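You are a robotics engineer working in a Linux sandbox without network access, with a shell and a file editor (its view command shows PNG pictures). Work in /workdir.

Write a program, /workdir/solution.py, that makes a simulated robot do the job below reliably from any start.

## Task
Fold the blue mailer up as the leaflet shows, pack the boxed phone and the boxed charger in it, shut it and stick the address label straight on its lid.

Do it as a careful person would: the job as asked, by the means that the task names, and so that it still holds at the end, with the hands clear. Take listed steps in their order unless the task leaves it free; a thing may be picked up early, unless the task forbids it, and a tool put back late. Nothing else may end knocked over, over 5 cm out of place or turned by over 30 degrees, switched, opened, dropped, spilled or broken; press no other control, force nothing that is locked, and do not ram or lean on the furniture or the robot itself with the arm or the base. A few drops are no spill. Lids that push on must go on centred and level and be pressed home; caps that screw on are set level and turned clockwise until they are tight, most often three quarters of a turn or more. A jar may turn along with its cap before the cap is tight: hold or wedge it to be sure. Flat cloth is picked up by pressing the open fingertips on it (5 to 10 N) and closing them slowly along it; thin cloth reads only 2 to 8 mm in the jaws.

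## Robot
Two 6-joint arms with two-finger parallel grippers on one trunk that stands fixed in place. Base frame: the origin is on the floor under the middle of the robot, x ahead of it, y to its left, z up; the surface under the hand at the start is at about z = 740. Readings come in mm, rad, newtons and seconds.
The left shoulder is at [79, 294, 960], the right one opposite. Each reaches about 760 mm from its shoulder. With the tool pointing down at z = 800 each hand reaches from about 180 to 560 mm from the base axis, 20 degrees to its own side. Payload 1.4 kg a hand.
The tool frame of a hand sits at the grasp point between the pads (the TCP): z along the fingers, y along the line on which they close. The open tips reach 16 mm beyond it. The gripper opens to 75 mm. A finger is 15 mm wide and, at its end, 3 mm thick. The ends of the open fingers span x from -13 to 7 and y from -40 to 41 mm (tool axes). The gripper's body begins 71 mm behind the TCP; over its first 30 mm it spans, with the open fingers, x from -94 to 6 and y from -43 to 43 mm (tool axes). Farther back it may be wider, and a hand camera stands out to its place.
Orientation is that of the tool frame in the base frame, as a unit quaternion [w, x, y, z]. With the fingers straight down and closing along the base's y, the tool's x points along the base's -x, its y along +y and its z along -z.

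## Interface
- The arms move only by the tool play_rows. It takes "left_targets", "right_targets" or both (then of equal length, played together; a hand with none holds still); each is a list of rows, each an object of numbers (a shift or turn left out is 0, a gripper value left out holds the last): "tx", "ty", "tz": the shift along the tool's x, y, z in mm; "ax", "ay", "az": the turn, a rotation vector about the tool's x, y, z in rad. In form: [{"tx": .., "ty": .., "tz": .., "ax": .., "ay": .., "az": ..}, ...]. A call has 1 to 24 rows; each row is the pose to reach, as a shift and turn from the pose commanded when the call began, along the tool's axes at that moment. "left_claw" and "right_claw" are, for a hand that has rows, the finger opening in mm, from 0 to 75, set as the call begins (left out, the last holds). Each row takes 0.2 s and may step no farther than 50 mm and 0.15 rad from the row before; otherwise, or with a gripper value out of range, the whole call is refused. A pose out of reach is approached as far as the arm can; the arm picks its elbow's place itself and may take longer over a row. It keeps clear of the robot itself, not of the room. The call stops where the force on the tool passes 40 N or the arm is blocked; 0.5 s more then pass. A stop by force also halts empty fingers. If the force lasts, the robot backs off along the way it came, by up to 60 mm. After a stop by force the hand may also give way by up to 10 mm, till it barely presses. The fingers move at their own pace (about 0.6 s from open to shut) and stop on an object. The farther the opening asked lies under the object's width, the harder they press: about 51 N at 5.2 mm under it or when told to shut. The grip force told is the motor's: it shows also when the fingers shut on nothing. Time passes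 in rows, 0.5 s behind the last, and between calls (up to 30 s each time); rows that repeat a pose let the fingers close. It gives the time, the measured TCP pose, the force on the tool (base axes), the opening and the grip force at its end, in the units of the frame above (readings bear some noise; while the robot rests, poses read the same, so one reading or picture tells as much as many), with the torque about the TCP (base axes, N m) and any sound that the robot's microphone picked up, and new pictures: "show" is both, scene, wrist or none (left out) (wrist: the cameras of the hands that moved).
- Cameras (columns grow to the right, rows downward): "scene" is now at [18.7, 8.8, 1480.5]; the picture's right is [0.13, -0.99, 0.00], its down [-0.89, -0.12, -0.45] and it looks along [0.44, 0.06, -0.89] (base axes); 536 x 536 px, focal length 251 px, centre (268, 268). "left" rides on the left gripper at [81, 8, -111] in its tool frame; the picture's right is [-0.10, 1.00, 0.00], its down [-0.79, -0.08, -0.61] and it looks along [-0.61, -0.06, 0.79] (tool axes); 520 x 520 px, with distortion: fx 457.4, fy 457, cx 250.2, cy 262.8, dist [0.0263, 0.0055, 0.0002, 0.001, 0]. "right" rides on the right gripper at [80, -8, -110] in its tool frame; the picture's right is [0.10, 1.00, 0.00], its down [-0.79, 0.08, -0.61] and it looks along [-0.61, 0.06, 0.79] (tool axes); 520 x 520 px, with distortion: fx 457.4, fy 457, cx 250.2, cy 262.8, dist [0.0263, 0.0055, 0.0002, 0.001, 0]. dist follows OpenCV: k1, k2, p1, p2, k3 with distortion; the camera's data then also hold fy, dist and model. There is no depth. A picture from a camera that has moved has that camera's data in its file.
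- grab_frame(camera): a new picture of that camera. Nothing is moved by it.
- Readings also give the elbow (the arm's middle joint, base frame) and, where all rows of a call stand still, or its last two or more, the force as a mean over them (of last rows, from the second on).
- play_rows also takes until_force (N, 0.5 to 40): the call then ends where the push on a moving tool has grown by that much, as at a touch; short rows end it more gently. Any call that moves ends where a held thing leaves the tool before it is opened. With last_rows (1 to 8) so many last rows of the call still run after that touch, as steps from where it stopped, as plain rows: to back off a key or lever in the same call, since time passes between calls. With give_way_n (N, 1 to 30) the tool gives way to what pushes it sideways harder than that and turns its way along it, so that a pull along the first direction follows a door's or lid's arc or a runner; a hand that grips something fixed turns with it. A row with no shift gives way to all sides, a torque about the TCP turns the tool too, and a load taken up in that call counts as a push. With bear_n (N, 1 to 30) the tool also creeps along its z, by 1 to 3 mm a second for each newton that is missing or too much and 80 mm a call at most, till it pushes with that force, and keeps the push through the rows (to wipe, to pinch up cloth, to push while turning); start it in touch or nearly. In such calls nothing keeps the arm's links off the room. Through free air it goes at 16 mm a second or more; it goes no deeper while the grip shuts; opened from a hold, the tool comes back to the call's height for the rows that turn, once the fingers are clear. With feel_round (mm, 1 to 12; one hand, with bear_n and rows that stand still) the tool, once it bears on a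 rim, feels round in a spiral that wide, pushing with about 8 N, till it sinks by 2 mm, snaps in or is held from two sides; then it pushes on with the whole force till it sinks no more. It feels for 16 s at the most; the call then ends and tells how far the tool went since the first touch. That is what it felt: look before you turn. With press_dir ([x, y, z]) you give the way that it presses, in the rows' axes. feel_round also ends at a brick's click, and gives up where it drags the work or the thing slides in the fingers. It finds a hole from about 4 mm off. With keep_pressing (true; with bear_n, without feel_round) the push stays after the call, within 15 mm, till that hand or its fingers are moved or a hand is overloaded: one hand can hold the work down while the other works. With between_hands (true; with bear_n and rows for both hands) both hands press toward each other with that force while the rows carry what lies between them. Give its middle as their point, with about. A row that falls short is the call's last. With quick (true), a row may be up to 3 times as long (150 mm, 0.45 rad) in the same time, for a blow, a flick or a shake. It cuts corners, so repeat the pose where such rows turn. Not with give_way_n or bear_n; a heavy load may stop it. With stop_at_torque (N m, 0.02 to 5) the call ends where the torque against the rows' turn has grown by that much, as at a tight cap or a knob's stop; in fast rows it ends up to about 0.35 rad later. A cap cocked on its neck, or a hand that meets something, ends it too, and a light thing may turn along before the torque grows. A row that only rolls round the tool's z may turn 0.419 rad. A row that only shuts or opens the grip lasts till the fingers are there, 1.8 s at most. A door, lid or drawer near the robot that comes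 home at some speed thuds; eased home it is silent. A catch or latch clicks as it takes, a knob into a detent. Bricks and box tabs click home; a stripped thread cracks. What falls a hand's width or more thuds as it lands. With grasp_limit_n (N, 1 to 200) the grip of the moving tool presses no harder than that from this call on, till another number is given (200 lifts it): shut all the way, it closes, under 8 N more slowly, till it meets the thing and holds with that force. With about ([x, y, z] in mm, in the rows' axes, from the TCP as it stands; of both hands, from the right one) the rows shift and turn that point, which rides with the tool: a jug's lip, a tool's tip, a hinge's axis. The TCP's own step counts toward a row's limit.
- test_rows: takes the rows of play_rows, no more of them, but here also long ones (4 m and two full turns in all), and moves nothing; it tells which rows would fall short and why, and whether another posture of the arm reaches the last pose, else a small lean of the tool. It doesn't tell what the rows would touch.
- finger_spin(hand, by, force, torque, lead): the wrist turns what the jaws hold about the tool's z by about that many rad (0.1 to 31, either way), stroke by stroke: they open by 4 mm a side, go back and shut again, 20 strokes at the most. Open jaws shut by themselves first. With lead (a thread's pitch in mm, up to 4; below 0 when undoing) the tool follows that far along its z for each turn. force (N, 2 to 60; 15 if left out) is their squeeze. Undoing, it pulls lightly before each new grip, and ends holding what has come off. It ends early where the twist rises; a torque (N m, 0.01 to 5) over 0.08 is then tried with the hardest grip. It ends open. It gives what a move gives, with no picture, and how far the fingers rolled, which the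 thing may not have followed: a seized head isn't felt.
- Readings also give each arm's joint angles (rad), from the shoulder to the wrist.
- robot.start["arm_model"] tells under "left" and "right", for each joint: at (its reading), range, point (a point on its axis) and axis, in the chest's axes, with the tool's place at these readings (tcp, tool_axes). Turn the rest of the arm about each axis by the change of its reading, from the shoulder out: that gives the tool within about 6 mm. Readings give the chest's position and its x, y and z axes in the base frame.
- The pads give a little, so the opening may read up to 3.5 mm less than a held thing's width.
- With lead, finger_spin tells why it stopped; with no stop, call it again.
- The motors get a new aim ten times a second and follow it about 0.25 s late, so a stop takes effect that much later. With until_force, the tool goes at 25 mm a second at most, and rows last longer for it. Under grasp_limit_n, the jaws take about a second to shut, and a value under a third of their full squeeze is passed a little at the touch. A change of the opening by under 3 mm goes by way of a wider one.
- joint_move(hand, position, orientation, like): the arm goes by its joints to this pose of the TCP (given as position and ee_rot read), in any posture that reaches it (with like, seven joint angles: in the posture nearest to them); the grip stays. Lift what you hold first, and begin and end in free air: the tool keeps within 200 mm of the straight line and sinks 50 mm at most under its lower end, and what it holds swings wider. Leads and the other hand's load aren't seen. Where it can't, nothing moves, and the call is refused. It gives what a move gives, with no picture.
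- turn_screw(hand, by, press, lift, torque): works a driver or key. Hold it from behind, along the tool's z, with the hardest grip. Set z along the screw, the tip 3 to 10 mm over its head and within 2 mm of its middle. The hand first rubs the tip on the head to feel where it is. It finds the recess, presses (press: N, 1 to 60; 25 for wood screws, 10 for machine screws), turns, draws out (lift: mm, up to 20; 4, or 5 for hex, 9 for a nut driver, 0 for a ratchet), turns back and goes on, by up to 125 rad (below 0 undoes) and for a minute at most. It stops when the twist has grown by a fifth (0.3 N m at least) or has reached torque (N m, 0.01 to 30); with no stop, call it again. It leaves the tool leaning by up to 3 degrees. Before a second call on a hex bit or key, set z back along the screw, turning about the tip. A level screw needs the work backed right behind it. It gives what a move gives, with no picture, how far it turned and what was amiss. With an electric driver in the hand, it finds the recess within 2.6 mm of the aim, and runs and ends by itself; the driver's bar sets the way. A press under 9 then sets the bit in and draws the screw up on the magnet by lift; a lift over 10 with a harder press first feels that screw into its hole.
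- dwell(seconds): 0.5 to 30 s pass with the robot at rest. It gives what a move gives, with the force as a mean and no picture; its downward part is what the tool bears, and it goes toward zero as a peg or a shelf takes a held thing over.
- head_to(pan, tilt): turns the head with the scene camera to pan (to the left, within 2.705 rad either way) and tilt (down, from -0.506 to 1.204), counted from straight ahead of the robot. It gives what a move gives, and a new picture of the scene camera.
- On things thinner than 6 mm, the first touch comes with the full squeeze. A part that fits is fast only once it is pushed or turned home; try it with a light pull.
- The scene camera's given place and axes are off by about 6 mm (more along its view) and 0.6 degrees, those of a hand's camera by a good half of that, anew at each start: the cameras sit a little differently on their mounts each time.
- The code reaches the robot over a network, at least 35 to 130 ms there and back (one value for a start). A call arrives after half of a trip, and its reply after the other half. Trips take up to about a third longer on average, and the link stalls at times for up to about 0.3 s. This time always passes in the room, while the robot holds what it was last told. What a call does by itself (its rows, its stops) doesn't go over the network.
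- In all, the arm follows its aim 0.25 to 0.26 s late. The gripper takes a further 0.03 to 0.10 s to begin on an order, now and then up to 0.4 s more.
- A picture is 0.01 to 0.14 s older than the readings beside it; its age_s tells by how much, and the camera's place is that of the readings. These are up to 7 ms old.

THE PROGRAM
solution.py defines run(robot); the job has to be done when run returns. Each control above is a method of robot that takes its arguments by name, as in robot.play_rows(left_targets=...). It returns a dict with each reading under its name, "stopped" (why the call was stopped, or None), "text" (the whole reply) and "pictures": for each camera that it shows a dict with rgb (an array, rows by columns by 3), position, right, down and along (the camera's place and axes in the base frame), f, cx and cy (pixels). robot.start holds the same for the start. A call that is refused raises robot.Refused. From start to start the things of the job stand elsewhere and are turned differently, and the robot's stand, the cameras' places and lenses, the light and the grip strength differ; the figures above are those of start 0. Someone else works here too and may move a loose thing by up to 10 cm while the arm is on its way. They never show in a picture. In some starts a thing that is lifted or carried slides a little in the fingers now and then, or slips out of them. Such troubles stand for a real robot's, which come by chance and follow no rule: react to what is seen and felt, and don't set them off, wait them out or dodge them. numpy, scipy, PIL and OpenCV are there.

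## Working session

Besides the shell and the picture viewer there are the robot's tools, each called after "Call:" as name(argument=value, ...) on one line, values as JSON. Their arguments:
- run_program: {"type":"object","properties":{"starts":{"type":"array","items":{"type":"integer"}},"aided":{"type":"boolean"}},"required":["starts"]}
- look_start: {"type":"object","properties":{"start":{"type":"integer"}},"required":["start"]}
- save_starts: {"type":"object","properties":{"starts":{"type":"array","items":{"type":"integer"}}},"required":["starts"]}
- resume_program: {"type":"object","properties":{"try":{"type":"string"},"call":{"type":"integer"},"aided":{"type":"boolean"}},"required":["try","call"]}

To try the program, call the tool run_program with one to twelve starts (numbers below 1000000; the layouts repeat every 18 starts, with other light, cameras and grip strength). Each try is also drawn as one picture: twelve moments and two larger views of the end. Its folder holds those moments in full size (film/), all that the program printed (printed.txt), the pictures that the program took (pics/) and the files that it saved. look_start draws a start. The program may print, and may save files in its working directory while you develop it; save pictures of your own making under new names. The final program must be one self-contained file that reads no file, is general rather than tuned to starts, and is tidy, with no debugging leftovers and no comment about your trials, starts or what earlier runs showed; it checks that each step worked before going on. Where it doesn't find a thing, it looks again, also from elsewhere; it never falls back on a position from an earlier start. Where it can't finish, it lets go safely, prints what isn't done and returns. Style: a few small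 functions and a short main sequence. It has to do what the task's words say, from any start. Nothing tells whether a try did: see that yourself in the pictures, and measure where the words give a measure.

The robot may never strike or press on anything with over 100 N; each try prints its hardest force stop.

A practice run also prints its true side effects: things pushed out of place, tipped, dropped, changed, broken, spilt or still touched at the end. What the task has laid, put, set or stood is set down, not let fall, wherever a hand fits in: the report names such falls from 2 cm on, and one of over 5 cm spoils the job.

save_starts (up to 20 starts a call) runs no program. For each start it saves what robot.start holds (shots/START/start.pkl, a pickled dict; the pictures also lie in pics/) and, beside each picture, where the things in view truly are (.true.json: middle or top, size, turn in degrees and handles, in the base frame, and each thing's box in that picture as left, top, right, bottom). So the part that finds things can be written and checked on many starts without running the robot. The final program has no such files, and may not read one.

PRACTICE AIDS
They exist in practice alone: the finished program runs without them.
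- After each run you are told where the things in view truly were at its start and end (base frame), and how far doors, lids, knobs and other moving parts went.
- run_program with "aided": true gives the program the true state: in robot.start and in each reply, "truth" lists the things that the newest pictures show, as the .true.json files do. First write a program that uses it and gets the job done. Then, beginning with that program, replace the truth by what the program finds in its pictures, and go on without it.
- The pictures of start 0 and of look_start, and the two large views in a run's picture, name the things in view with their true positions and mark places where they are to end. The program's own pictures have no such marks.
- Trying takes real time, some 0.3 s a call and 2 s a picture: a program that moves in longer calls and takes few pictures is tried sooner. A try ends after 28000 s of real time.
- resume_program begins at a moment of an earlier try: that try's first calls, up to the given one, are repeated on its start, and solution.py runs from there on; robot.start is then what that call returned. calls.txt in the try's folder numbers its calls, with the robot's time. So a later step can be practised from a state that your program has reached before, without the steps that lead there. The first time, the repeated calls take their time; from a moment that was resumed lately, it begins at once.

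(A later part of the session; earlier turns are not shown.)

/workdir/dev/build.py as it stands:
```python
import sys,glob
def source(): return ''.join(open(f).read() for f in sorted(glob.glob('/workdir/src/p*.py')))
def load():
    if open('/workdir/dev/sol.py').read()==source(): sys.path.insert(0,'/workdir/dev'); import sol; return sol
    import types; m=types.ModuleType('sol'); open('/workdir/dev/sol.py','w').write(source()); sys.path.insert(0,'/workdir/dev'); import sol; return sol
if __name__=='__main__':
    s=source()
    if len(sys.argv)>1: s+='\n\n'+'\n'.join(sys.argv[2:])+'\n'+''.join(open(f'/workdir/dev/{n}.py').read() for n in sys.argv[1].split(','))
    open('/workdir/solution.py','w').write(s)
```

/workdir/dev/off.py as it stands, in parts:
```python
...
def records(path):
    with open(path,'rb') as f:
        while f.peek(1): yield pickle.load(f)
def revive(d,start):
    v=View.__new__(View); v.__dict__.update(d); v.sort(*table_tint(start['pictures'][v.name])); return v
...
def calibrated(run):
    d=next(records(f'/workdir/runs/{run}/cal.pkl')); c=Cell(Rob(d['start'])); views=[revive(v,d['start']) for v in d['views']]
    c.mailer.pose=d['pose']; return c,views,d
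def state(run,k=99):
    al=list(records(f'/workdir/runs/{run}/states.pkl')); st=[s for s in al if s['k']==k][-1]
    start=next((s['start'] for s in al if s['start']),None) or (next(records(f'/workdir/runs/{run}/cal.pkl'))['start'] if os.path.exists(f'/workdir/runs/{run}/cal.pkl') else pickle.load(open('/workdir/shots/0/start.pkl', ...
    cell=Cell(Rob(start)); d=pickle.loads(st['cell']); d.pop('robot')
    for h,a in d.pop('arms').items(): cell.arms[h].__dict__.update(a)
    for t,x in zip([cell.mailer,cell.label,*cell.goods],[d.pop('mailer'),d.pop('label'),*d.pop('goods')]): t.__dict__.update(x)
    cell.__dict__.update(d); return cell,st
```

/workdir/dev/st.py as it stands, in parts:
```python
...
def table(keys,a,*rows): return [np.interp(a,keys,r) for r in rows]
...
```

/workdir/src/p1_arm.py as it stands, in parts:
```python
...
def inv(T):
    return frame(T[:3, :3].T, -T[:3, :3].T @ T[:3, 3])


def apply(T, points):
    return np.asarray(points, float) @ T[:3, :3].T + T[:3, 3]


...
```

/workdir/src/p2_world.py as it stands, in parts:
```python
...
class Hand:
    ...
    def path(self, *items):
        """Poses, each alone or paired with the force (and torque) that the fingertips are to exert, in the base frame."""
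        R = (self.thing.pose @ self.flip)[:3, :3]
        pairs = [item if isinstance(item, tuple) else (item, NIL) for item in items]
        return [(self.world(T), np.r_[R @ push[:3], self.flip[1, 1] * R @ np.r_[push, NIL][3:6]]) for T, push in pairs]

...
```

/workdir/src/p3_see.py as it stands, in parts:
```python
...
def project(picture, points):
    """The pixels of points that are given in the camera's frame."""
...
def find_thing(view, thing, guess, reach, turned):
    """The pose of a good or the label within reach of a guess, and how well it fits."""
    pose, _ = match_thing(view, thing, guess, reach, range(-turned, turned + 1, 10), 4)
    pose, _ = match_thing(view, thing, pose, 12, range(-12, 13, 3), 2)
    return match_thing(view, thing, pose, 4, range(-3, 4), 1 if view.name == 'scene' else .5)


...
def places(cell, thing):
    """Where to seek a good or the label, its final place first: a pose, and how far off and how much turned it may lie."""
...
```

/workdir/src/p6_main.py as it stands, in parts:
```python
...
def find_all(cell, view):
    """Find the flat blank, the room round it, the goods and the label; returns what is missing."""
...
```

View /workdir/v/a.png

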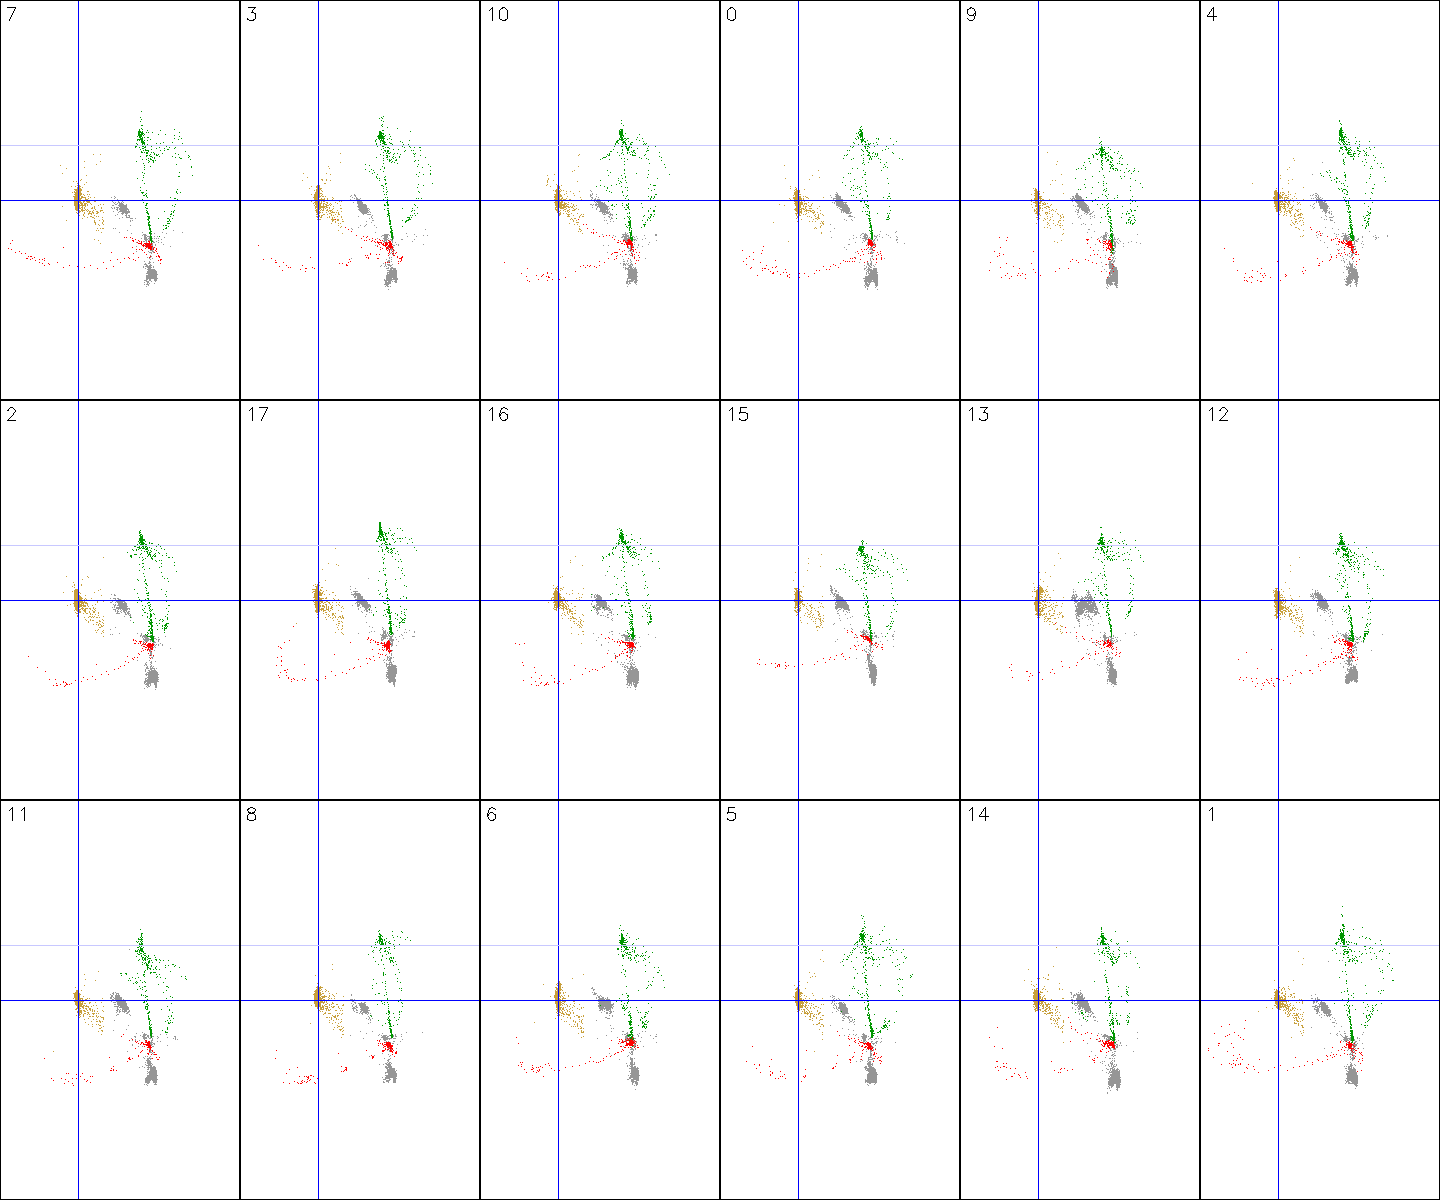

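```bash
cd /workdir; cat > /tmp/e.py <<'E'
import sys; sys.path.insert(0,'/workdir/dev'); from sub import sub
sub(3,'''        self.table = np.float32((np.abs(blue) < .2) & (np.abs(green) < .1))
        self.card, self.green, self.orange = np.float32([blue > .85, (green > .11) & (blue < .9), blue < -.4])
        grey = (blue > .25) & (blue < .85) & (green < .11)
        self.white = np.float32(grey & (light > np.percentile(light[self.table > 0], 60) if self.table.any() else 0))
        dark = cv2.morphologyEx(np.float32(grey) - self.white, cv2.MORPH_OPEN, np.ones((4, 4)))
        self.arm = cv2.dilate(dark, np.ones((5, 5)))
''','''        table, pale = (np.abs(blue) < .2) & (np.abs(green) < .1), (blue > .25) & (blue < .85)
        bright = light > (np.percentile(light[table], 60) if table.any() else 255)
        self.table, self.card, self.green, self.orange, self.white, dark = np.float32(
            [table, blue > .85, pale & (green > .035), (blue < .2) & (green < -.1), pale & bright & (green < .035), pale & ~bright & (green < .11)])
        self.arm = cv2.dilate(cv2.morphologyEx(dark, cv2.MORPH_OPEN, np.ones((4, 4))), np.ones((5, 5)))
''')
sub(3,"'charger': view.white + view.orange - view.green - view.table - view.card,","'charger': view.white + view.orange - 2 * view.green - view.table - view.card,")
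E
python3 /tmp/e.py; cd dev;  cat > /tmp/a.py <<'E'
import sys; sys.path.insert(0,'/workdir/dev')
from off import *
seen=set()
for f in sorted(glob.glob('/workdir/runs/0[789]*_start*/cal.pkl'))[::-1]:
    k=f.split('start')[1].split('/')[0]
    if k in seen: continue
    seen.add(k)
    c,views,d=calibrated(f.split('/')[-2]); v=views[0]; find_all(c,v); out=[]
    for t in (*c.goods,c.label):
        p=places(c,t)[-1]; P,s=find_thing(v,t,*p)
        w=revive(d['views'][0],d['start'])
        cor=np.array([[x,y,z] for x in (-.55,.55) for y in (-.6,.6) for z in (0,1)])*t.size
        px=cv2.convexHull(np.int32(project(w.picture,apply(inv(w.camera)@P,cor))))
        for im,val in ((w.green,0),(w.white,0),(w.orange,0),(w.table,t.name!='label')): cv2.fillConvexPoly(im,px,float(val))
        Q,s2=find_thing(w,t,*p); out.append(f'{t.name} {s:.2f}/{s2:.2f} {Q[:2,3].round()}')
    print(k,*out)
for run in ('090_start2','090_start4','089_start3','089_start8','089_start14'):
    L=list(records(f'/workdir/runs/{run}/looks.pkl')); 
    for k in (11,12,13,99):
        try: c,st=state(run,k)
        except IndexError: continue
        l=[l for l in L if l['n']<=st['n']][-1]; v=revive(l['views'][0],c.robot.start)
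        print(run,k,[f'{t.name} {find_thing(v,t,*places(c,t)[0])[1]:.2f}' for t in (*c.goods,c.label)])
E
python3 /tmp/a.py
```

```text
7 phone 0.76/0.32 [ 659. -358.] charger 0.77/0.53 [ 198. -531.] label 0.88/0.42 [536. 476.]
3 phone 0.75/0.32 [ 631. -331.] charger 0.81/0.41 [ 604. -367.] label 0.87/0.51 [520. 494.]
10 phone 0.75/0.32 [ 664. -350.] charger 0.80/0.32 [ 430. -430.] label 0.87/0.42 [532. 469.]
0 phone 0.74/0.32 [ 632. -333.] charger 0.80/0.39 [ 605. -209.] label 0.84/0.51 [520. 457.]
9 phone 0.65/0.31 [ 603. -346.] charger 0.78/0.38 [ 259. -319.] label 0.88/0.44 [389. 552.]
4 phone 0.75/0.31 [ 664. -348.] charger 0.81/0.41 [ 655. -373.] label 0.82/0.42 [589. 490.]
2 phone 0.75/0.31 [ 615. -328.] charger 0.81/0.53 [ 395. -292.] label 0.83/0.43 [549. 527.]
17 phone 0.77/0.33 [ 572. -353.] charger 0.79/0.41 [ 585. -346.] label 0.74/0.46 [460. 546.]
16 phone 0.73/0.31 [ 670. -349.] charger 0.80/0.43 [ 326. -368.] label 0.83/0.43 [560. 441.]
15 phone 0.67/0.33 [ 503. -361.] charger 0.75/0.43 [ 296. -280.] label 0.88/0.43 [508. 436.]
13 phone 0.74/0.33 [ 520. -405.] charger 0.83/0.46 [ 371. -208.] label 0.81/0.40 [537. 524.]
12 phone 0.71/0.30 [ 634. -314.] charger 0.81/0.52 [ 337. -230.] label 0.89/0.42 [509. 488.]
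11 phone 0.71/0.31 [ 618. -325.] charger 0.78/0.42 [ 333. -333.] label 0.78/0.43 [487. 523.]
8 phone 0.71/0.31 [ 585. -364.] charger 0.80/0.41 [ 626. -343.] label 0.77/0.43 [556. 626.]
6 phone 0.68/0.33 [ 491. -370.] charger 0.81/0.45 [ 202. -233.] label 0.79/0.44 [515. 491.]
5 phone 0.74/0.26 [ 556. -337.] charger 0.74/0.41 [ 553. -312.] label 0.86/0.42 [522. 615.]
14 phone 0.71/0.32 [ 653. -361.] charger 0.78/0.42 [ 634. -389.] label 0.89/0.44 [490. 504.]
1 phone 0.74/0.30 [ 534. -343.] charger 0.79/0.41 [ 488. -158.] label 0.88/0.42 [597. 628.]
090_start2 11 ['phone 0.10', 'charger 0.11', 'label 0.59']
090_start2 12 ['phone 0.67', 'charger 0.24', 'label 0.83']
090_start2 99 ['phone 0.38', 'charger 0.70', 'label 0.83']
090_start4 11 ['phone 0.10', 'charger 0.12', 'label 0.63']
090_start4 12 ['phone 0.68', 'charger 0.28', 'label 0.86']
090_start4 99 ['phone 0.40', 'charger 0.75', 'label 0.86']
089_start3 11 ['phone 0.08', 'charger 0.11', 'label 0.59']
089_start3 12 ['phone 0.67', 'charger 0.26', 'label 0.61']
089_start3 13 ['phone 0.36', 'charger 0.69', 'label 0.60']
089_start3 99 ['phone -0.31', 'charger -0.19', 'label -0.25']
089_start8 11 ['phone 0.09', 'charger 0.11', 'label 0.48']
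089_start8 12 ['phone 0.67', 'charger 0.28', 'label 0.82']
089_start8 13 ['phone 0.37', 'charger 0.74', 'label 0.82']
089_start8 99 ['phone -0.28', 'charger -0.15', 'label -0.26']
089_start14 11 ['phone 0.10', 'charger 0.12', 'label 0.62']
089_start14 12 ['phone 0.70', 'charger 0.33', 'label 0.82']
089_start14 13 ['phone 0.35', 'charger 0.69', 'label 0.82']
089_start14 99 ['phone 0.09', 'charger 0.68', 'label 0.47']
```

```bash
cd /workdir; cat > /tmp/e.py <<'E'
import sys; sys.path.insert(0,'/workdir/dev'); from sub import sub
sub(3,"if score > .36:","if score > .55:")
sub(2,"        for _ in range(8):\n            if strain","        for _ in range(12):\n            if strain")
E
python3 /tmp/e.py; cd dev; python3 -c "import build; build.load()"; (N=9 python3 dry.py 9 > /tmp/d9.txt 2>&1 &  python3 dry.py 15 > /tmp/d15.txt 2>&1; wait); cat /tmp/d9.txt /tmp/d15.txt
```

```text
start 9 [325.9  35.5] -30 -> [361.9 -24.2] corner [938.4  33. ] front 201 leaflet 636
prepared 63 711 15s
calls 251 rows 2315 44s
   slide_mailer:1054 l T feeder:-19
   slide_mailer:1056 l feeder:-11
   fold_ear:1215 r T wallR:-19
start 15 [294.4  96.8] 37 -> [315.4  42.8] corner [899.4  76.8] front 189 leaflet 589
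prepared 45 547 10s
calls 474 rows 3771 61s
   slide_mailer:1054 l T feeder:-20
   slide_mailer:1054 r T phone:-13
   slide_mailer:1055 l feeder:-9
   slide_mailer:1056 l feeder:-13
   fold_back:1191 l leaflet:-10
   fold_ear:1215 l T wallL:-10
   pack:1510 r T reach:0.03
   set_down:1492 r T phone:-13
   take_label:1571 l feeder:-15
   take_label:1572 l feeder:-10
   take_label:1574 l feeder:-9
```

```bash
cd /workdir; python3 dev/build.py h "TRUTH=0" "TRIES=4"; tail -3 solution.py | cut -c1-100
```

```text
        log(traceback.format_exc()); what += ' FAILED ' + repr(e)
        with suppress(Exception): let_go(cell)
    keep(cell, 99, 'stop'); log('=== stop', what, rob.state(), [t for n, t in rob.T.items() if 'labe
```

Call:
run_program(starts=[18,19,20,23,24,25,27,28,31,33,34,35], aided=true)

```text
start 18: the program ran to its end; ended at 1312 s after 618 calls; force stops 2, the hardest at 40 N; side effects: none; picture: runs/092_start18/film.png
truly, at the start (base frame, mm): blue mailer middle [376.0, 36.0, 741.0], turned -86.0 degrees; boxed phone middle [547.0, -158.0, 749.0], turned 46.0 degrees; blue mailer inside top [380.0, 37.0, 743.0], turned -86.0 degrees; boxed charger middle [366.0, -279.0, 750.0], turned 77.0 degrees; address label middle [414.0, 384.0, 815.0], turned -90.0 degrees; blue mailer left front ear middle [286.0, 142.0, 741.0], turned to -0.0 degrees (shut 90.0, open 0.0); blue mailer left outer wall middle [366.0, 161.0, 741.0], turned to -0.0 degrees (shut 90.0, open 0.0); blue mailer front wall middle [293.0, 30.0, 741.0], turned to 0.0 degrees (shut 90.0, open 0.0); blue mailer left wall top middle [363.0, 196.0, 741.0], turned to -0.0 degrees (shut 90.0, open 0.0); blue mailer right front ear middle [303.0, -82.0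, 741.0], turned to -0.0 degrees (shut 90.0, open 0.0); blue mailer left inner wall middle [360.0, 229.0, 741.0], turned to -0.0 degrees (shut 90.0, open 0.0); blue mailer right outer wall middle [385.0, -88.0, 741.0], turned to -0.0 degrees (shut 90.0, open 0.0); blue mailer right wall top middle [388.0, -123.0, 741.0], turned to -0.0 degrees (shut 90.0, open 0.0); blue mailer right inner wall middle [391.0, -157.0, 741.0], turned to -0.0 degrees (shut 90.0, open 0.0); blue mailer left back ear middle [448.0, 155.0, 741.0], turned to 0.0 degrees (shut 90.0, open 0.0); blue mailer back wall middle [459.0, 43.0, 741.0], turned to -0.0 degrees (shut 90.0, open 0.0)
truly, at the end (base frame, mm): blue mailer middle [363.0, 44.0, 741.0], turned -91.0 degrees; boxed phone middle [543.0, -159.0, 749.0], turned 47.0 degrees; blue mailer inside top [367.0, 44.0, 743.0], turned -91.0 degrees; boxed charger middle [366.0, -279.0, 750.0], turned 77.0 degrees; address label middle [414.0, 384.0, 815.0], turned -90.0 degrees; blue mailer left lid wing middle [429.0, 148.0, 854.0], turned to 6.9 degrees (shut 90.0, open 0.0); blue mailer right lid wing middle [426.0, -62.0, 854.0], turned to 5.8 degrees (shut 90.0, open 0.0); blue mailer left inner wall middle [366.0, 227.0, 770.0], turned to 43.7 degrees (shut 90.0, open 0.0); blue mailer tuck flap middle [442.0, 43.0, 930.0], turned to -1.2 degrees (shut 90.0, open 0.0); blue mailer left back ear middle [398.0, 136.0, 774.0], turned to 83.1 degrees (shut 90.0, open 0.0); blue mailer right back ear middle [395.0, -49.0, 774.0], turned to 83.5 degrees (shut 90.0, open 0.0); blue mailer left front ear middle [332.0, 136.0, 774.0], turned to 85.7 degrees (shut 90.0, open 0.0); blue mailer left wall top middle [366.0, 204.0, 746.0],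 turned to 3.1 degrees (shut 90.0, open 0.0); blue mailer lid middle [430.0, 43.0, 853.0], turned to -0.0 degrees (shut 90.0, open 0.0); blue mailer right front ear middle [329.0, -48.0, 774.0], turned to 82.6 degrees (shut 90.0, open 0.0); blue mailer right inner wall middle [360.0, -150.0, 742.0], turned to 0.1 degrees (shut 90.0, open 0.0)
truly, parts that move: blue mailer left front ear turns from 90 (shut) to 0 (open) degrees: -0 at the start, -20.7 to 166 on the way, 85.7 at the end; blue mailer left outer wall turns from 90 (shut) to 0 (open) degrees: -0 at the start, -0 to 17.9 on the way, 3.9 at the end; blue mailer front wall turns from 90 (shut) to 0 (open) degrees: 0 at the start, 0 to 146.8 on the way, 83 at the end; blue mailer left wall top turns from 90 (shut) to 0 (open) degrees: -0 at the start, -1 to 15.9 on the way, 3.1 at the end; blue mailer right front ear turns from 90 (shut) to 0 (open) degrees: -0 at the start, -20.7 to 162 on the way, 82.6 at the end; blue mailer left inner wall turns from 90 (shut) to 0 (open) degrees: -0 at the start, -0.1 to 59.9 on the way, 43.7 at the end; blue mailer right outer wall turns from 90 (shut) to 0 (open) degrees: -0 at the start, -0.7 to 0.9 on the way, 0.1 at the end; blue mailer right wall top turns from 90 (shut) to 0 (open) degrees: -0 at the start, -0.4 to 0.1 on the way, -0.2 at the end
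fold the left wall FAILED Trouble('it does not work') 618 M[363 44 -1.0] lfe=86 lo=4 F=83 lt=3 rfe=83 li=44 lbe=83 B=82 rbe=84 rw=6 lw=7

start 19: the program ran to its end; ended at 1344 s after 637 calls; force stops 0; side effects: none; picture: runs/092_start19/film.png
truly, at the start (base frame, mm): blue mailer middle [463.0, 248.0, 741.0], turned -98.0 degrees; boxed phone middle [478.0, -124.0, 749.0], turned -39.0 degrees; blue mailer inside top [467.0, 248.0, 743.0], turned -98.0 degrees; boxed charger middle [563.0, 17.0, 750.0], turned 147.0 degrees; address label middle [390.0, 582.0, 815.0], turned -79.0 degrees; blue mailer front wall middle [381.0, 259.0, 741.0], turned to 0.0 degrees (shut 90.0, open 0.0); blue mailer right front ear middle [367.0, 148.0, 741.0], turned to -0.0 degrees (shut 90.0, open 0.0); blue mailer left front ear middle [398.0, 371.0, 741.0], turned to -0.0 degrees (shut 90.0, open 0.0); blue mailer right inner wall middle [437.0, 56.0, 741.0], turned to -0.0 degrees (shut 90.0, open 0.0); blue mailer right wall top middle [441.0, 90.0, 741.0], turned to -0.0 degrees (shut 90.0, open 0.0); blue mailer right outer wall middle [446.0, 124.0, 741.0], turned to -0.0 degrees (shut 90.0, open 0.0); blue mailer left outer wall middle [480.0, 372.0, 741.0], turned to 0.0 degrees (shut 90.0, open 0.0); blue mailer left wall top middle [485.0, 407.0, 741.0], turned to -0.0 degrees (shut 90.0, open 0.0); blue mailer back wall middle [546.0, 237.0, 741.0], turned to -0.0 degrees (shut 90.0, open 0.0); blue mailer left inner wall middle [490.0, 440.0, 742.0], turned to -0.0 degrees (shut 90.0, open 0.0); blue mailer right back ear middle [529.0, 126.0, 741.0], turned to 0.0 degrees (shut 90.0, open 0.0)
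truly, at the end (base frame, mm): blue mailer middle [372.0, 57.0, 741.0], turned -90.0 degrees; boxed phone middle [359.0, -306.0, 749.0], turned -39.0 degrees; blue mailer inside top [376.0, 57.0, 743.0], turned -90.0 degrees; boxed charger middle [493.0, -98.0, 750.0], turned 145.0 degrees; address label middle [390.0, 582.0, 815.0], turned -79.0 degrees; blue mailer left lid wing middle [439.0, 161.0, 853.0], turned to 4.5 degrees (shut 90.0, open 0.0); blue mailer right lid wing middle [435.0, -48.0, 854.0], turned to 9.7 degrees (shut 90.0, open 0.0); blue mailer tuck flap middle [451.0, 56.0, 930.0], turned to -1.2 degrees (shut 90.0, open 0.0); blue mailer left inner wall middle [373.0, 241.0, 765.0], turned to 43.2 degrees (shut 90.0, open 0.0); blue mailer left back ear middle [406.0, 148.0, 774.0], turned to 85.9 degrees (shut 90.0, open 0.0); blue mailer right back ear middle [405.0, -36.0, 774.0], turned to 83.5 degrees (shut 90.0, open 0.0); blue mailer left front ear middle [341.0, 149.0, 774.0], turned to 85.7 degrees (shut 90.0, open 0.0); blue mailer right front ear middle [339.0, -35.0, 774.0], turned to 84.3 degrees (shut 90.0, open 0.0); blue mailer left wall top middle [373.0, 217.0, 743.0], turned to 2.2 degrees (shut 90.0, open 0.0); blue mailer lid middle [440.0, 56.0, 853.0], turned to 0.1 degrees (shut 90.0, open 0.0); blue mailer right inner wall middle [371.0, -137.0, 742.0], turned to 0.0 degrees (shut 90.0, open 0.0)
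truly, parts that move: blue mailer front wall turns from 90 (shut) to 0 (open) degrees: 0 at the start, 0 to 148.6 on the way, 84 at the end; blue mailer right front ear turns from 90 (shut) to 0 (open) degrees: -0 at the start, -25.3 to 165.8 on the way, 84.3 at the end; blue mailer left front ear turns from 90 (shut) to 0 (open) degrees: -0 at the start, -25.3 to 164.8 on the way, 85.7 at the end; blue mailer right inner wall turns from 90 (shut) to 0 (open) degrees: -0 at the start, -0 to 0.4 on the way, 0 at the end; blue mailer right wall top turns from 90 (shut) to 0 (open) degrees: -0 at the start, -0.4 to 0.2 on the way, -0.2 at the end; blue mailer right outer wall turns from 90 (shut) to 0 (open) degrees: -0 at the start, -0.8 to 0.9 on the way, 0.1 at the end; blue mailer left outer wall turns from 90 (shut) to 0 (open) degrees: 0 at the start, 0 to 14.2 on the way, 1 at the end; blue mailer left wall top turns from 90 (shut) to 0 (open) degrees: -0 at the start, -1.1 to 15 on the way, 2.2 at the end
fold the left wall FAILED Trouble('it does not work') 637 M[372 57 0.0] F=84 rfe=84 lfe=86 lt=2 B=82 li=43 rbe=84 rw=10 lbe=86 lw=4

start 20: the program ran to its end; ended at 1514 s after 737 calls; force stops 3, the hardest at 40 N; side effects: none; picture: runs/092_start20/film.png
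truly, at the start (base frame, mm): blue mailer middle [428.0, 134.0, 742.0], turned -73.0 degrees; boxed phone middle [393.0, -251.0, 749.0], turned -35.0 degrees; blue mailer inside top [431.0, 135.0, 743.0], turned -73.0 degrees; boxed charger middle [574.0, -226.0, 750.0], turned -20.0 degrees; address label middle [444.0, 425.0, 815.0], turned -80.0 degrees; blue mailer front wall middle [348.0, 110.0, 741.0], turned to 0.0 degrees (shut 90.0, open 0.0); blue mailer left front ear middle [317.0, 218.0, 741.0], turned to -0.0 degrees (shut 90.0, open 0.0); blue mailer right front ear middle [382.0, 3.0, 741.0], turned to -0.0 degrees (shut 90.0, open 0.0); blue mailer left outer wall middle [392.0, 253.0, 742.0], turned to -0.0 degrees (shut 90.0, open 0.0); blue mailer left wall top middle [382.0, 287.0, 742.0], turned to -0.0 degrees (shut 90.0, open 0.0); blue mailer left inner wall middle [372.0, 319.0, 742.0], turned to -0.0 degrees (shut 90.0, open 0.0); blue mailer right wall top middle [473.0, -20.0, 742.0], turned to -0.0 degrees (shut 90.0, open 0.0); blue mailer back wall middle [507.0, 157.0, 742.0], turned to -0.0 degrees (shut 90.0, open 0.0); blue mailer right outer wall middle [463.0, 14.0, 742.0], turned to 0.0 degrees (shut 90.0, open 0.0); blue mailer right inner wall middle [483.0, -52.0, 742.0], turned to -0.0 degrees (shut 90.0, open 0.0); blue mailer left back ear middle [474.0, 265.0, 742.0], turned to 0.0 degrees (shut 90.0, open 0.0)
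truly, at the end (base frame, mm): blue mailer middle [370.0, 38.0, 741.0], turned -95.0 degrees; boxed phone middle [393.0, -311.0, 749.0], turned -35.0 degrees; blue mailer inside top [374.0, 38.0, 743.0], turned -95.0 degrees; boxed charger middle [503.0, -233.0, 750.0], turned -8.0 degrees; address label middle [444.0, 425.0, 815.0], turned -80.0 degrees; blue mailer right lid wing middle [424.0, -71.0, 854.0], turned to 12.4 degrees (shut 90.0, open 0.0); blue mailer left lid wing middle [446.0, 137.0, 853.0], turned to 0.9 degrees (shut 90.0, open 0.0); blue mailer tuck flap middle [449.0, 31.0, 930.0], turned to -1.2 degrees (shut 90.0, open 0.0); blue mailer left inner wall middle [386.0, 219.0, 770.0], turned to 46.9 degrees (shut 90.0, open 0.0); blue mailer left back ear middle [413.0, 133.0, 774.0], turned to 69.5 degrees (shut 90.0, open 0.0); blue mailer right back ear middle [396.0, -58.0, 774.0], turned to 80.4 degrees (shut 90.0, open 0.0); blue mailer left front ear middle [347.0, 134.0, 773.0], turned to 81.9 degrees (shut 90.0, open 0.0); blue mailer left wall top middle [384.0, 197.0, 745.0], turned to 3.7 degrees (shut 90.0, open 0.0); blue mailer lid middle [438.0, 32.0, 853.0], turned to 0.1 degrees (shut 90.0, open 0.0); blue mailer right front ear middle [330.0, -54.0, 773.0], turned to 77.0 degrees (shut 90.0, open 0.0); blue mailer right inner wall middle [354.0, -155.0, 742.0], turned to 0.0 degrees (shut 90.0, open 0.0)
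truly, parts that move: blue mailer front wall turns from 90 (shut) to 0 (open) degrees: 0 at the start, 0 to 149.8 on the way, 85.3 at the end; blue mailer left front ear turns from 90 (shut) to 0 (open) degrees: -0 at the start, -28 to 158.7 on the way, 81.9 at the end; blue mailer right front ear turns from 90 (shut) to 0 (open) degrees: -0 at the start, -28 to 152.8 on the way, 77 at the end; blue mailer left outer wall turns from 90 (shut) to 0 (open) degrees: -0 at the start, -0 to 15.8 on the way, 2.9 at the end; blue mailer left wall top turns from 90 (shut) to 0 (open) degrees: -0 at the start, -1.7 to 16.2 on the way, 3.7 at the end; blue mailer left inner wall turns from 90 (shut) to 0 (open) degrees: -0 at the start, -0.1 to 62.9 on the way, 46.9 at the end; blue mailer right wall top turns from 90 (shut) to 0 (open) degrees: -0 at the start, -0.5 to 0.1 on the way, -0.1 at the end; blue mailer back wall turns from 90 (shut) to 0 (open) degrees: -0 at the start, -0.4 to 149.5 on the way, 81.7 at the end
fold the left wall FAILED Trouble('it does not work') 737 M[370 38 -5.0] F=85 lfe=82 rfe=77 lo=3 lt=4 li=47 B=82 lbe=70 rbe=80 rw=12

start 23: the program ran to its end; ended at 1441 s after 712 calls; force stops 0; side effects: none; picture: runs/092_start23/film.png
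truly, at the start (base frame, mm): blue mailer middle [419.0, 102.0, 741.0], turned -121.0 degrees; boxed phone middle [368.0, -188.0, 749.0], turned 177.0 degrees; blue mailer inside top [423.0, 100.0, 743.0], turned -121.0 degrees; boxed charger middle [546.0, -204.0, 750.0], turned 47.0 degrees; address label middle [375.0, 544.0, 815.0], turned -94.0 degrees; blue mailer front wall middle [348.0, 144.0, 741.0], turned to 0.0 degrees (shut 90.0, open 0.0); blue mailer left front ear middle [407.0, 240.0, 741.0], turned to -0.0 degrees (shut 90.0, open 0.0); blue mailer right inner wall middle [320.0, -65.0, 741.0], turned to -0.0 degrees (shut 90.0, open 0.0); blue mailer right wall top middle [338.0, -35.0, 741.0], turned to -0.0 degrees (shut 90.0, open 0.0); blue mailer left outer wall middle [483.0, 210.0, 741.0], turned to -0.0 degrees (shut 90.0, open 0.0); blue mailer right outer wall middle [355.0, -5.0, 741.0], turned to -0.0 degrees (shut 90.0, open 0.0); blue mailer right front ear middle [292.0, 47.0, 741.0], turned to -0.0 degrees (shut 90.0, open 0.0); blue mailer left wall top middle [501.0, 239.0, 741.0], turned to -0.0 degrees (shut 90.0, open 0.0); blue mailer right back ear middle [432.0, -36.0, 741.0], turned to 0.0 degrees (shut 90.0, open 0.0); blue mailer left inner wall middle [518.0, 269.0, 741.0], turned to -0.0 degrees (shut 90.0, open 0.0); blue mailer back wall middle [491.0, 60.0, 741.0], turned to -0.0 degrees (shut 90.0, open 0.0)
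truly, at the end (base frame, mm): blue mailer middle [369.0, 63.0, 741.0], turned -91.0 degrees; boxed phone middle [318.0, -307.0, 749.0], turned -179.0 degrees; blue mailer inside top [373.0, 63.0, 743.0], turned -91.0 degrees; boxed charger middle [428.0, -205.0, 750.0], turned 32.0 degrees; address label middle [375.0, 544.0, 815.0], turned -94.0 degrees; blue mailer left lid wing middle [438.0, 167.0, 853.0], turned to 3.4 degrees (shut 90.0, open 0.0); blue mailer right lid wing middle [433.0, -43.0, 854.0], turned to 8.3 degrees (shut 90.0, open 0.0); blue mailer left inner wall middle [371.0, 244.0, 774.0], turned to 45.2 degrees (shut 90.0, open 0.0); blue mailer tuck flap middle [450.0, 62.0, 930.0], turned to -1.1 degrees (shut 90.0, open 0.0); blue mailer left back ear middle [406.0, 162.0, 774.0], turned to 65.9 degrees (shut 90.0, open 0.0); blue mailer left wall top middle [371.0, 222.0, 749.0], turned to 0.4 degrees (shut 90.0, open 0.0); blue mailer left front ear middle [337.0, 156.0, 774.0], turned to 83.8 degrees (shut 90.0, open 0.0); blue mailer right back ear middle [401.0, -30.0, 775.0], turned to 83.2 degrees (shut 90.0, open 0.0); blue mailer lid middle [437.0, 62.0, 853.0], turned to -0.0 degrees (shut 90.0, open 0.0); blue mailer right front ear middle [334.0, -30.0, 774.0], turned to 81.8 degrees (shut 90.0, open 0.0); blue mailer right inner wall middle [366.0, -131.0, 742.0], turned to 0.0 degrees (shut 90.0, open 0.0)
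truly, parts that move: blue mailer front wall turns from 90 (shut) to 0 (open) degrees: 0 at the start, 0 to 147.8 on the way, 83 at the end; blue mailer left front ear turns from 90 (shut) to 0 (open) degrees: -0 at the start, -22.9 to 163 on the way, 83.8 at the end; blue mailer right inner wall turns from 90 (shut) to 0 (open) degrees: -0 at the start, -0.1 to 0.5 on the way, 0 at the end; blue mailer right wall top turns from 90 (shut) to 0 (open) degrees: -0 at the start, -0.4 to -0 on the way, -0.1 at the end; blue mailer left outer wall turns from 90 (shut) to 0 (open) degrees: -0 at the start, -0.1 to 22.6 on the way, 6.4 at the end; blue mailer right outer wall turns from 90 (shut) to 0 (open) degrees: -0 at the start, -0.7 to 0.9 on the way, 0 at the end; blue mailer right front ear turns from 90 (shut) to 0 (open) degrees: -0 at the start, -22.9 to 162.3 on the way, 81.8 at the end; blue mailer left wall top turns from 90 (shut) to 0 (open) degrees: -0 at the start, -1.7 to 11.8 on the way, 0.4 at the end
fold the left wall FAILED Trouble('it does not work') 712 M[369 63 -1.0] F=83 lfe=84 lo=6 rfe=82 rbe=83 li=45 B=81 rw=8 lbe=66 lw=3

start 24: the program ran to its end; ended at 284 s after 147 calls; force stops 0; side effects: none; picture: runs/092_start24/film.png
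truly, at the start (base frame, mm): blue mailer middle [364.0, 65.0, 741.0], turned -57.0 degrees; boxed phone middle [240.0, -214.0, 749.0], turned -38.0 degrees; blue mailer inside top [367.0, 67.0, 743.0], turned -57.0 degrees; boxed charger middle [351.0, -260.0, 750.0], turned 174.0 degrees; address label middle [397.0, 407.0, 815.0], turned -68.0 degrees; blue mailer left outer wall middle [296.0, 169.0, 741.0], turned to -0.0 degrees (shut 90.0, open 0.0); blue mailer left front ear middle [234.0, 114.0, 741.0], turned to -0.0 degrees (shut 90.0, open 0.0); blue mailer left wall top middle [277.0, 199.0, 741.0], turned to -0.0 degrees (shut 90.0, open 0.0); blue mailer left back ear middle [371.0, 203.0, 741.0], turned to 0.0 degrees (shut 90.0, open 0.0); blue mailer front wall middle [295.0, 19.0, 741.0], turned to 0.0 degrees (shut 90.0, open 0.0); blue mailer left inner wall middle [258.0, 227.0, 741.0], turned to -0.0 degrees (shut 90.0, open 0.0); blue mailer back wall middle [434.0, 110.0, 741.0], turned to -0.0 degrees (shut 90.0, open 0.0); blue mailer right front ear middle [357.0, -74.0, 741.0], turned to -0.0 degrees (shut 90.0, open 0.0); blue mailer left lid wing middle [444.0, 242.0, 741.0], turned to 0.0 degrees (shut 90.0, open 0.0); blue mailer lid middle [502.0, 154.0, 741.0], turned to -0.0 degrees (shut 90.0, open 0.0); blue mailer right outer wall middle [432.0, -40.0, 741.0], turned to -0.0 degrees (shut 90.0, open 0.0)
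truly, at the end (base frame, mm): blue mailer middle [353.0, 58.0, 742.0], turned -88.0 degrees; boxed phone middle [240.0, -214.0, 749.0], turned -38.0 degrees; blue mailer inside top [357.0, 58.0, 743.0], turned -88.0 degrees; boxed charger middle [351.0, -260.0, 750.0], turned 174.0 degrees; address label middle [397.0, 407.0, 815.0], turned -68.0 degrees; blue mailer left inner wall middle [347.0, 252.0, 742.0], turned to -0.0 degrees (shut 90.0, open 0.0); blue mailer left wall top middle [348.0, 218.0, 742.0], turned to 0.0 degrees (shut 90.0, open 0.0); blue mailer right inner wall middle [359.0, -136.0, 742.0], turned to -0.0 degrees (shut 90.0, open 0.0); blue mailer right wall top middle [358.0, -102.0, 742.0], turned to -0.0 degrees (shut 90.0, open 0.0); blue mailer left outer wall middle [349.0, 183.0, 742.0], turned to 0.1 degrees (shut 90.0, open 0.0); blue mailer right outer wall middle [357.0, -67.0, 742.0], turned to 0.1 degrees (shut 90.0, open 0.0); blue mailer left back ear middle [431.0, 173.0, 742.0], turned to 0.0 degrees (shut 90.0, open 0.0); blue mailer right back ear middle [438.0, -52.0, 742.0], turned to 0.1 degrees (shut 90.0, open 0.0); label feeder middle [437.0, 423.0, 777.0], turned -68.0 degrees; blue mailer right front ear middle [275.0, -57.0, 742.0], turned to 0.0 degrees (shut 90.0, open 0.0); blue mailer left front ear middle [268.0, 168.0, 742.0], turned to 0.3 degrees (shut 90.0, open 0.0)
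truly, parts that move: blue mailer left outer wall turns from 90 (shut) to 0 (open) degrees: -0 at the start, -0 to 0.1 on the way, 0.1 at the end; blue mailer left front ear turns from 90 (shut) to 0 (open) degrees: -0 at the start, -0 to 0.3 on the way, 0.3 at the end; blue mailer left wall top turns from 90 (shut) to 0 (open) degrees: -0 at the start, -0 to -0 on the way, 0 at the end; blue mailer left back ear turns from 90 (shut) to 0 (open) degrees: 0 at the start, 0 to 0 on the way, 0 at the end; blue mailer front wall turns from 90 (shut) to 0 (open) degrees: 0 at the start, 0 to 0.2 on the way, 0.2 at the end; blue mailer left inner wall turns from 90 (shut) to 0 (open) degrees: -0 at the start, -0 to -0 on the way, -0 at the end; blue mailer back wall turns from 90 (shut) to 0 (open) degrees: -0 at the start, -0.1 to 0.1 on the way, -0.1 at the end; blue mailer right front ear turns from 90 (shut) to 0 (open) degrees: -0 at the start, -0 to -0 on the way, 0 at the end
start the front wall FAILED Trouble('it does not work') 147 M[353 58 2.0]

start 25: the program ran to its end; ended at 1768 s after 849 calls; force stops 0; side effects: none; picture: runs/092_start25/film.png
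truly, at the start (base frame, mm): blue mailer middle [420.0, 10.0, 741.0], turned -79.0 degrees; boxed phone middle [402.0, -365.0, 749.0], turned 33.0 degrees; blue mailer inside top [424.0, 11.0, 743.0], turned -79.0 degrees; boxed charger middle [501.0, -314.0, 750.0], turned -18.0 degrees; address label middle [353.0, 388.0, 815.0], turned -109.0 degrees; label feeder middle [393.0, 373.0, 777.0], turned -109.0 degrees; blue mailer right front ear middle [361.0, -116.0, 741.0], turned to -0.0 degrees (shut 90.0, open 0.0); blue mailer right wall top middle [450.0, -147.0, 741.0], turned to -0.0 degrees (shut 90.0, open 0.0); blue mailer right outer wall middle [443.0, -113.0, 741.0], turned to -0.0 degrees (shut 90.0, open 0.0); blue mailer front wall middle [339.0, -5.0, 741.0], turned to 0.0 degrees (shut 90.0, open 0.0); blue mailer right inner wall middle [456.0, -181.0, 741.0], turned to -0.0 degrees (shut 90.0, open 0.0); blue mailer left inner wall middle [385.0, 200.0, 741.0], turned to -0.0 degrees (shut 90.0, open 0.0); blue mailer right back ear middle [521.0, -86.0, 741.0], turned to 0.0 degrees (shut 90.0, open 0.0); blue mailer left wall top middle [391.0, 167.0, 741.0], turned to -0.0 degrees (shut 90.0, open 0.0); blue mailer left front ear middle [320.0, 106.0, 741.0], turned to -0.0 degrees (shut 90.0, open 0.0); blue mailer back wall middle [502.0, 25.0, 741.0], turned to -0.0 degrees (shut 90.0, open 0.0)
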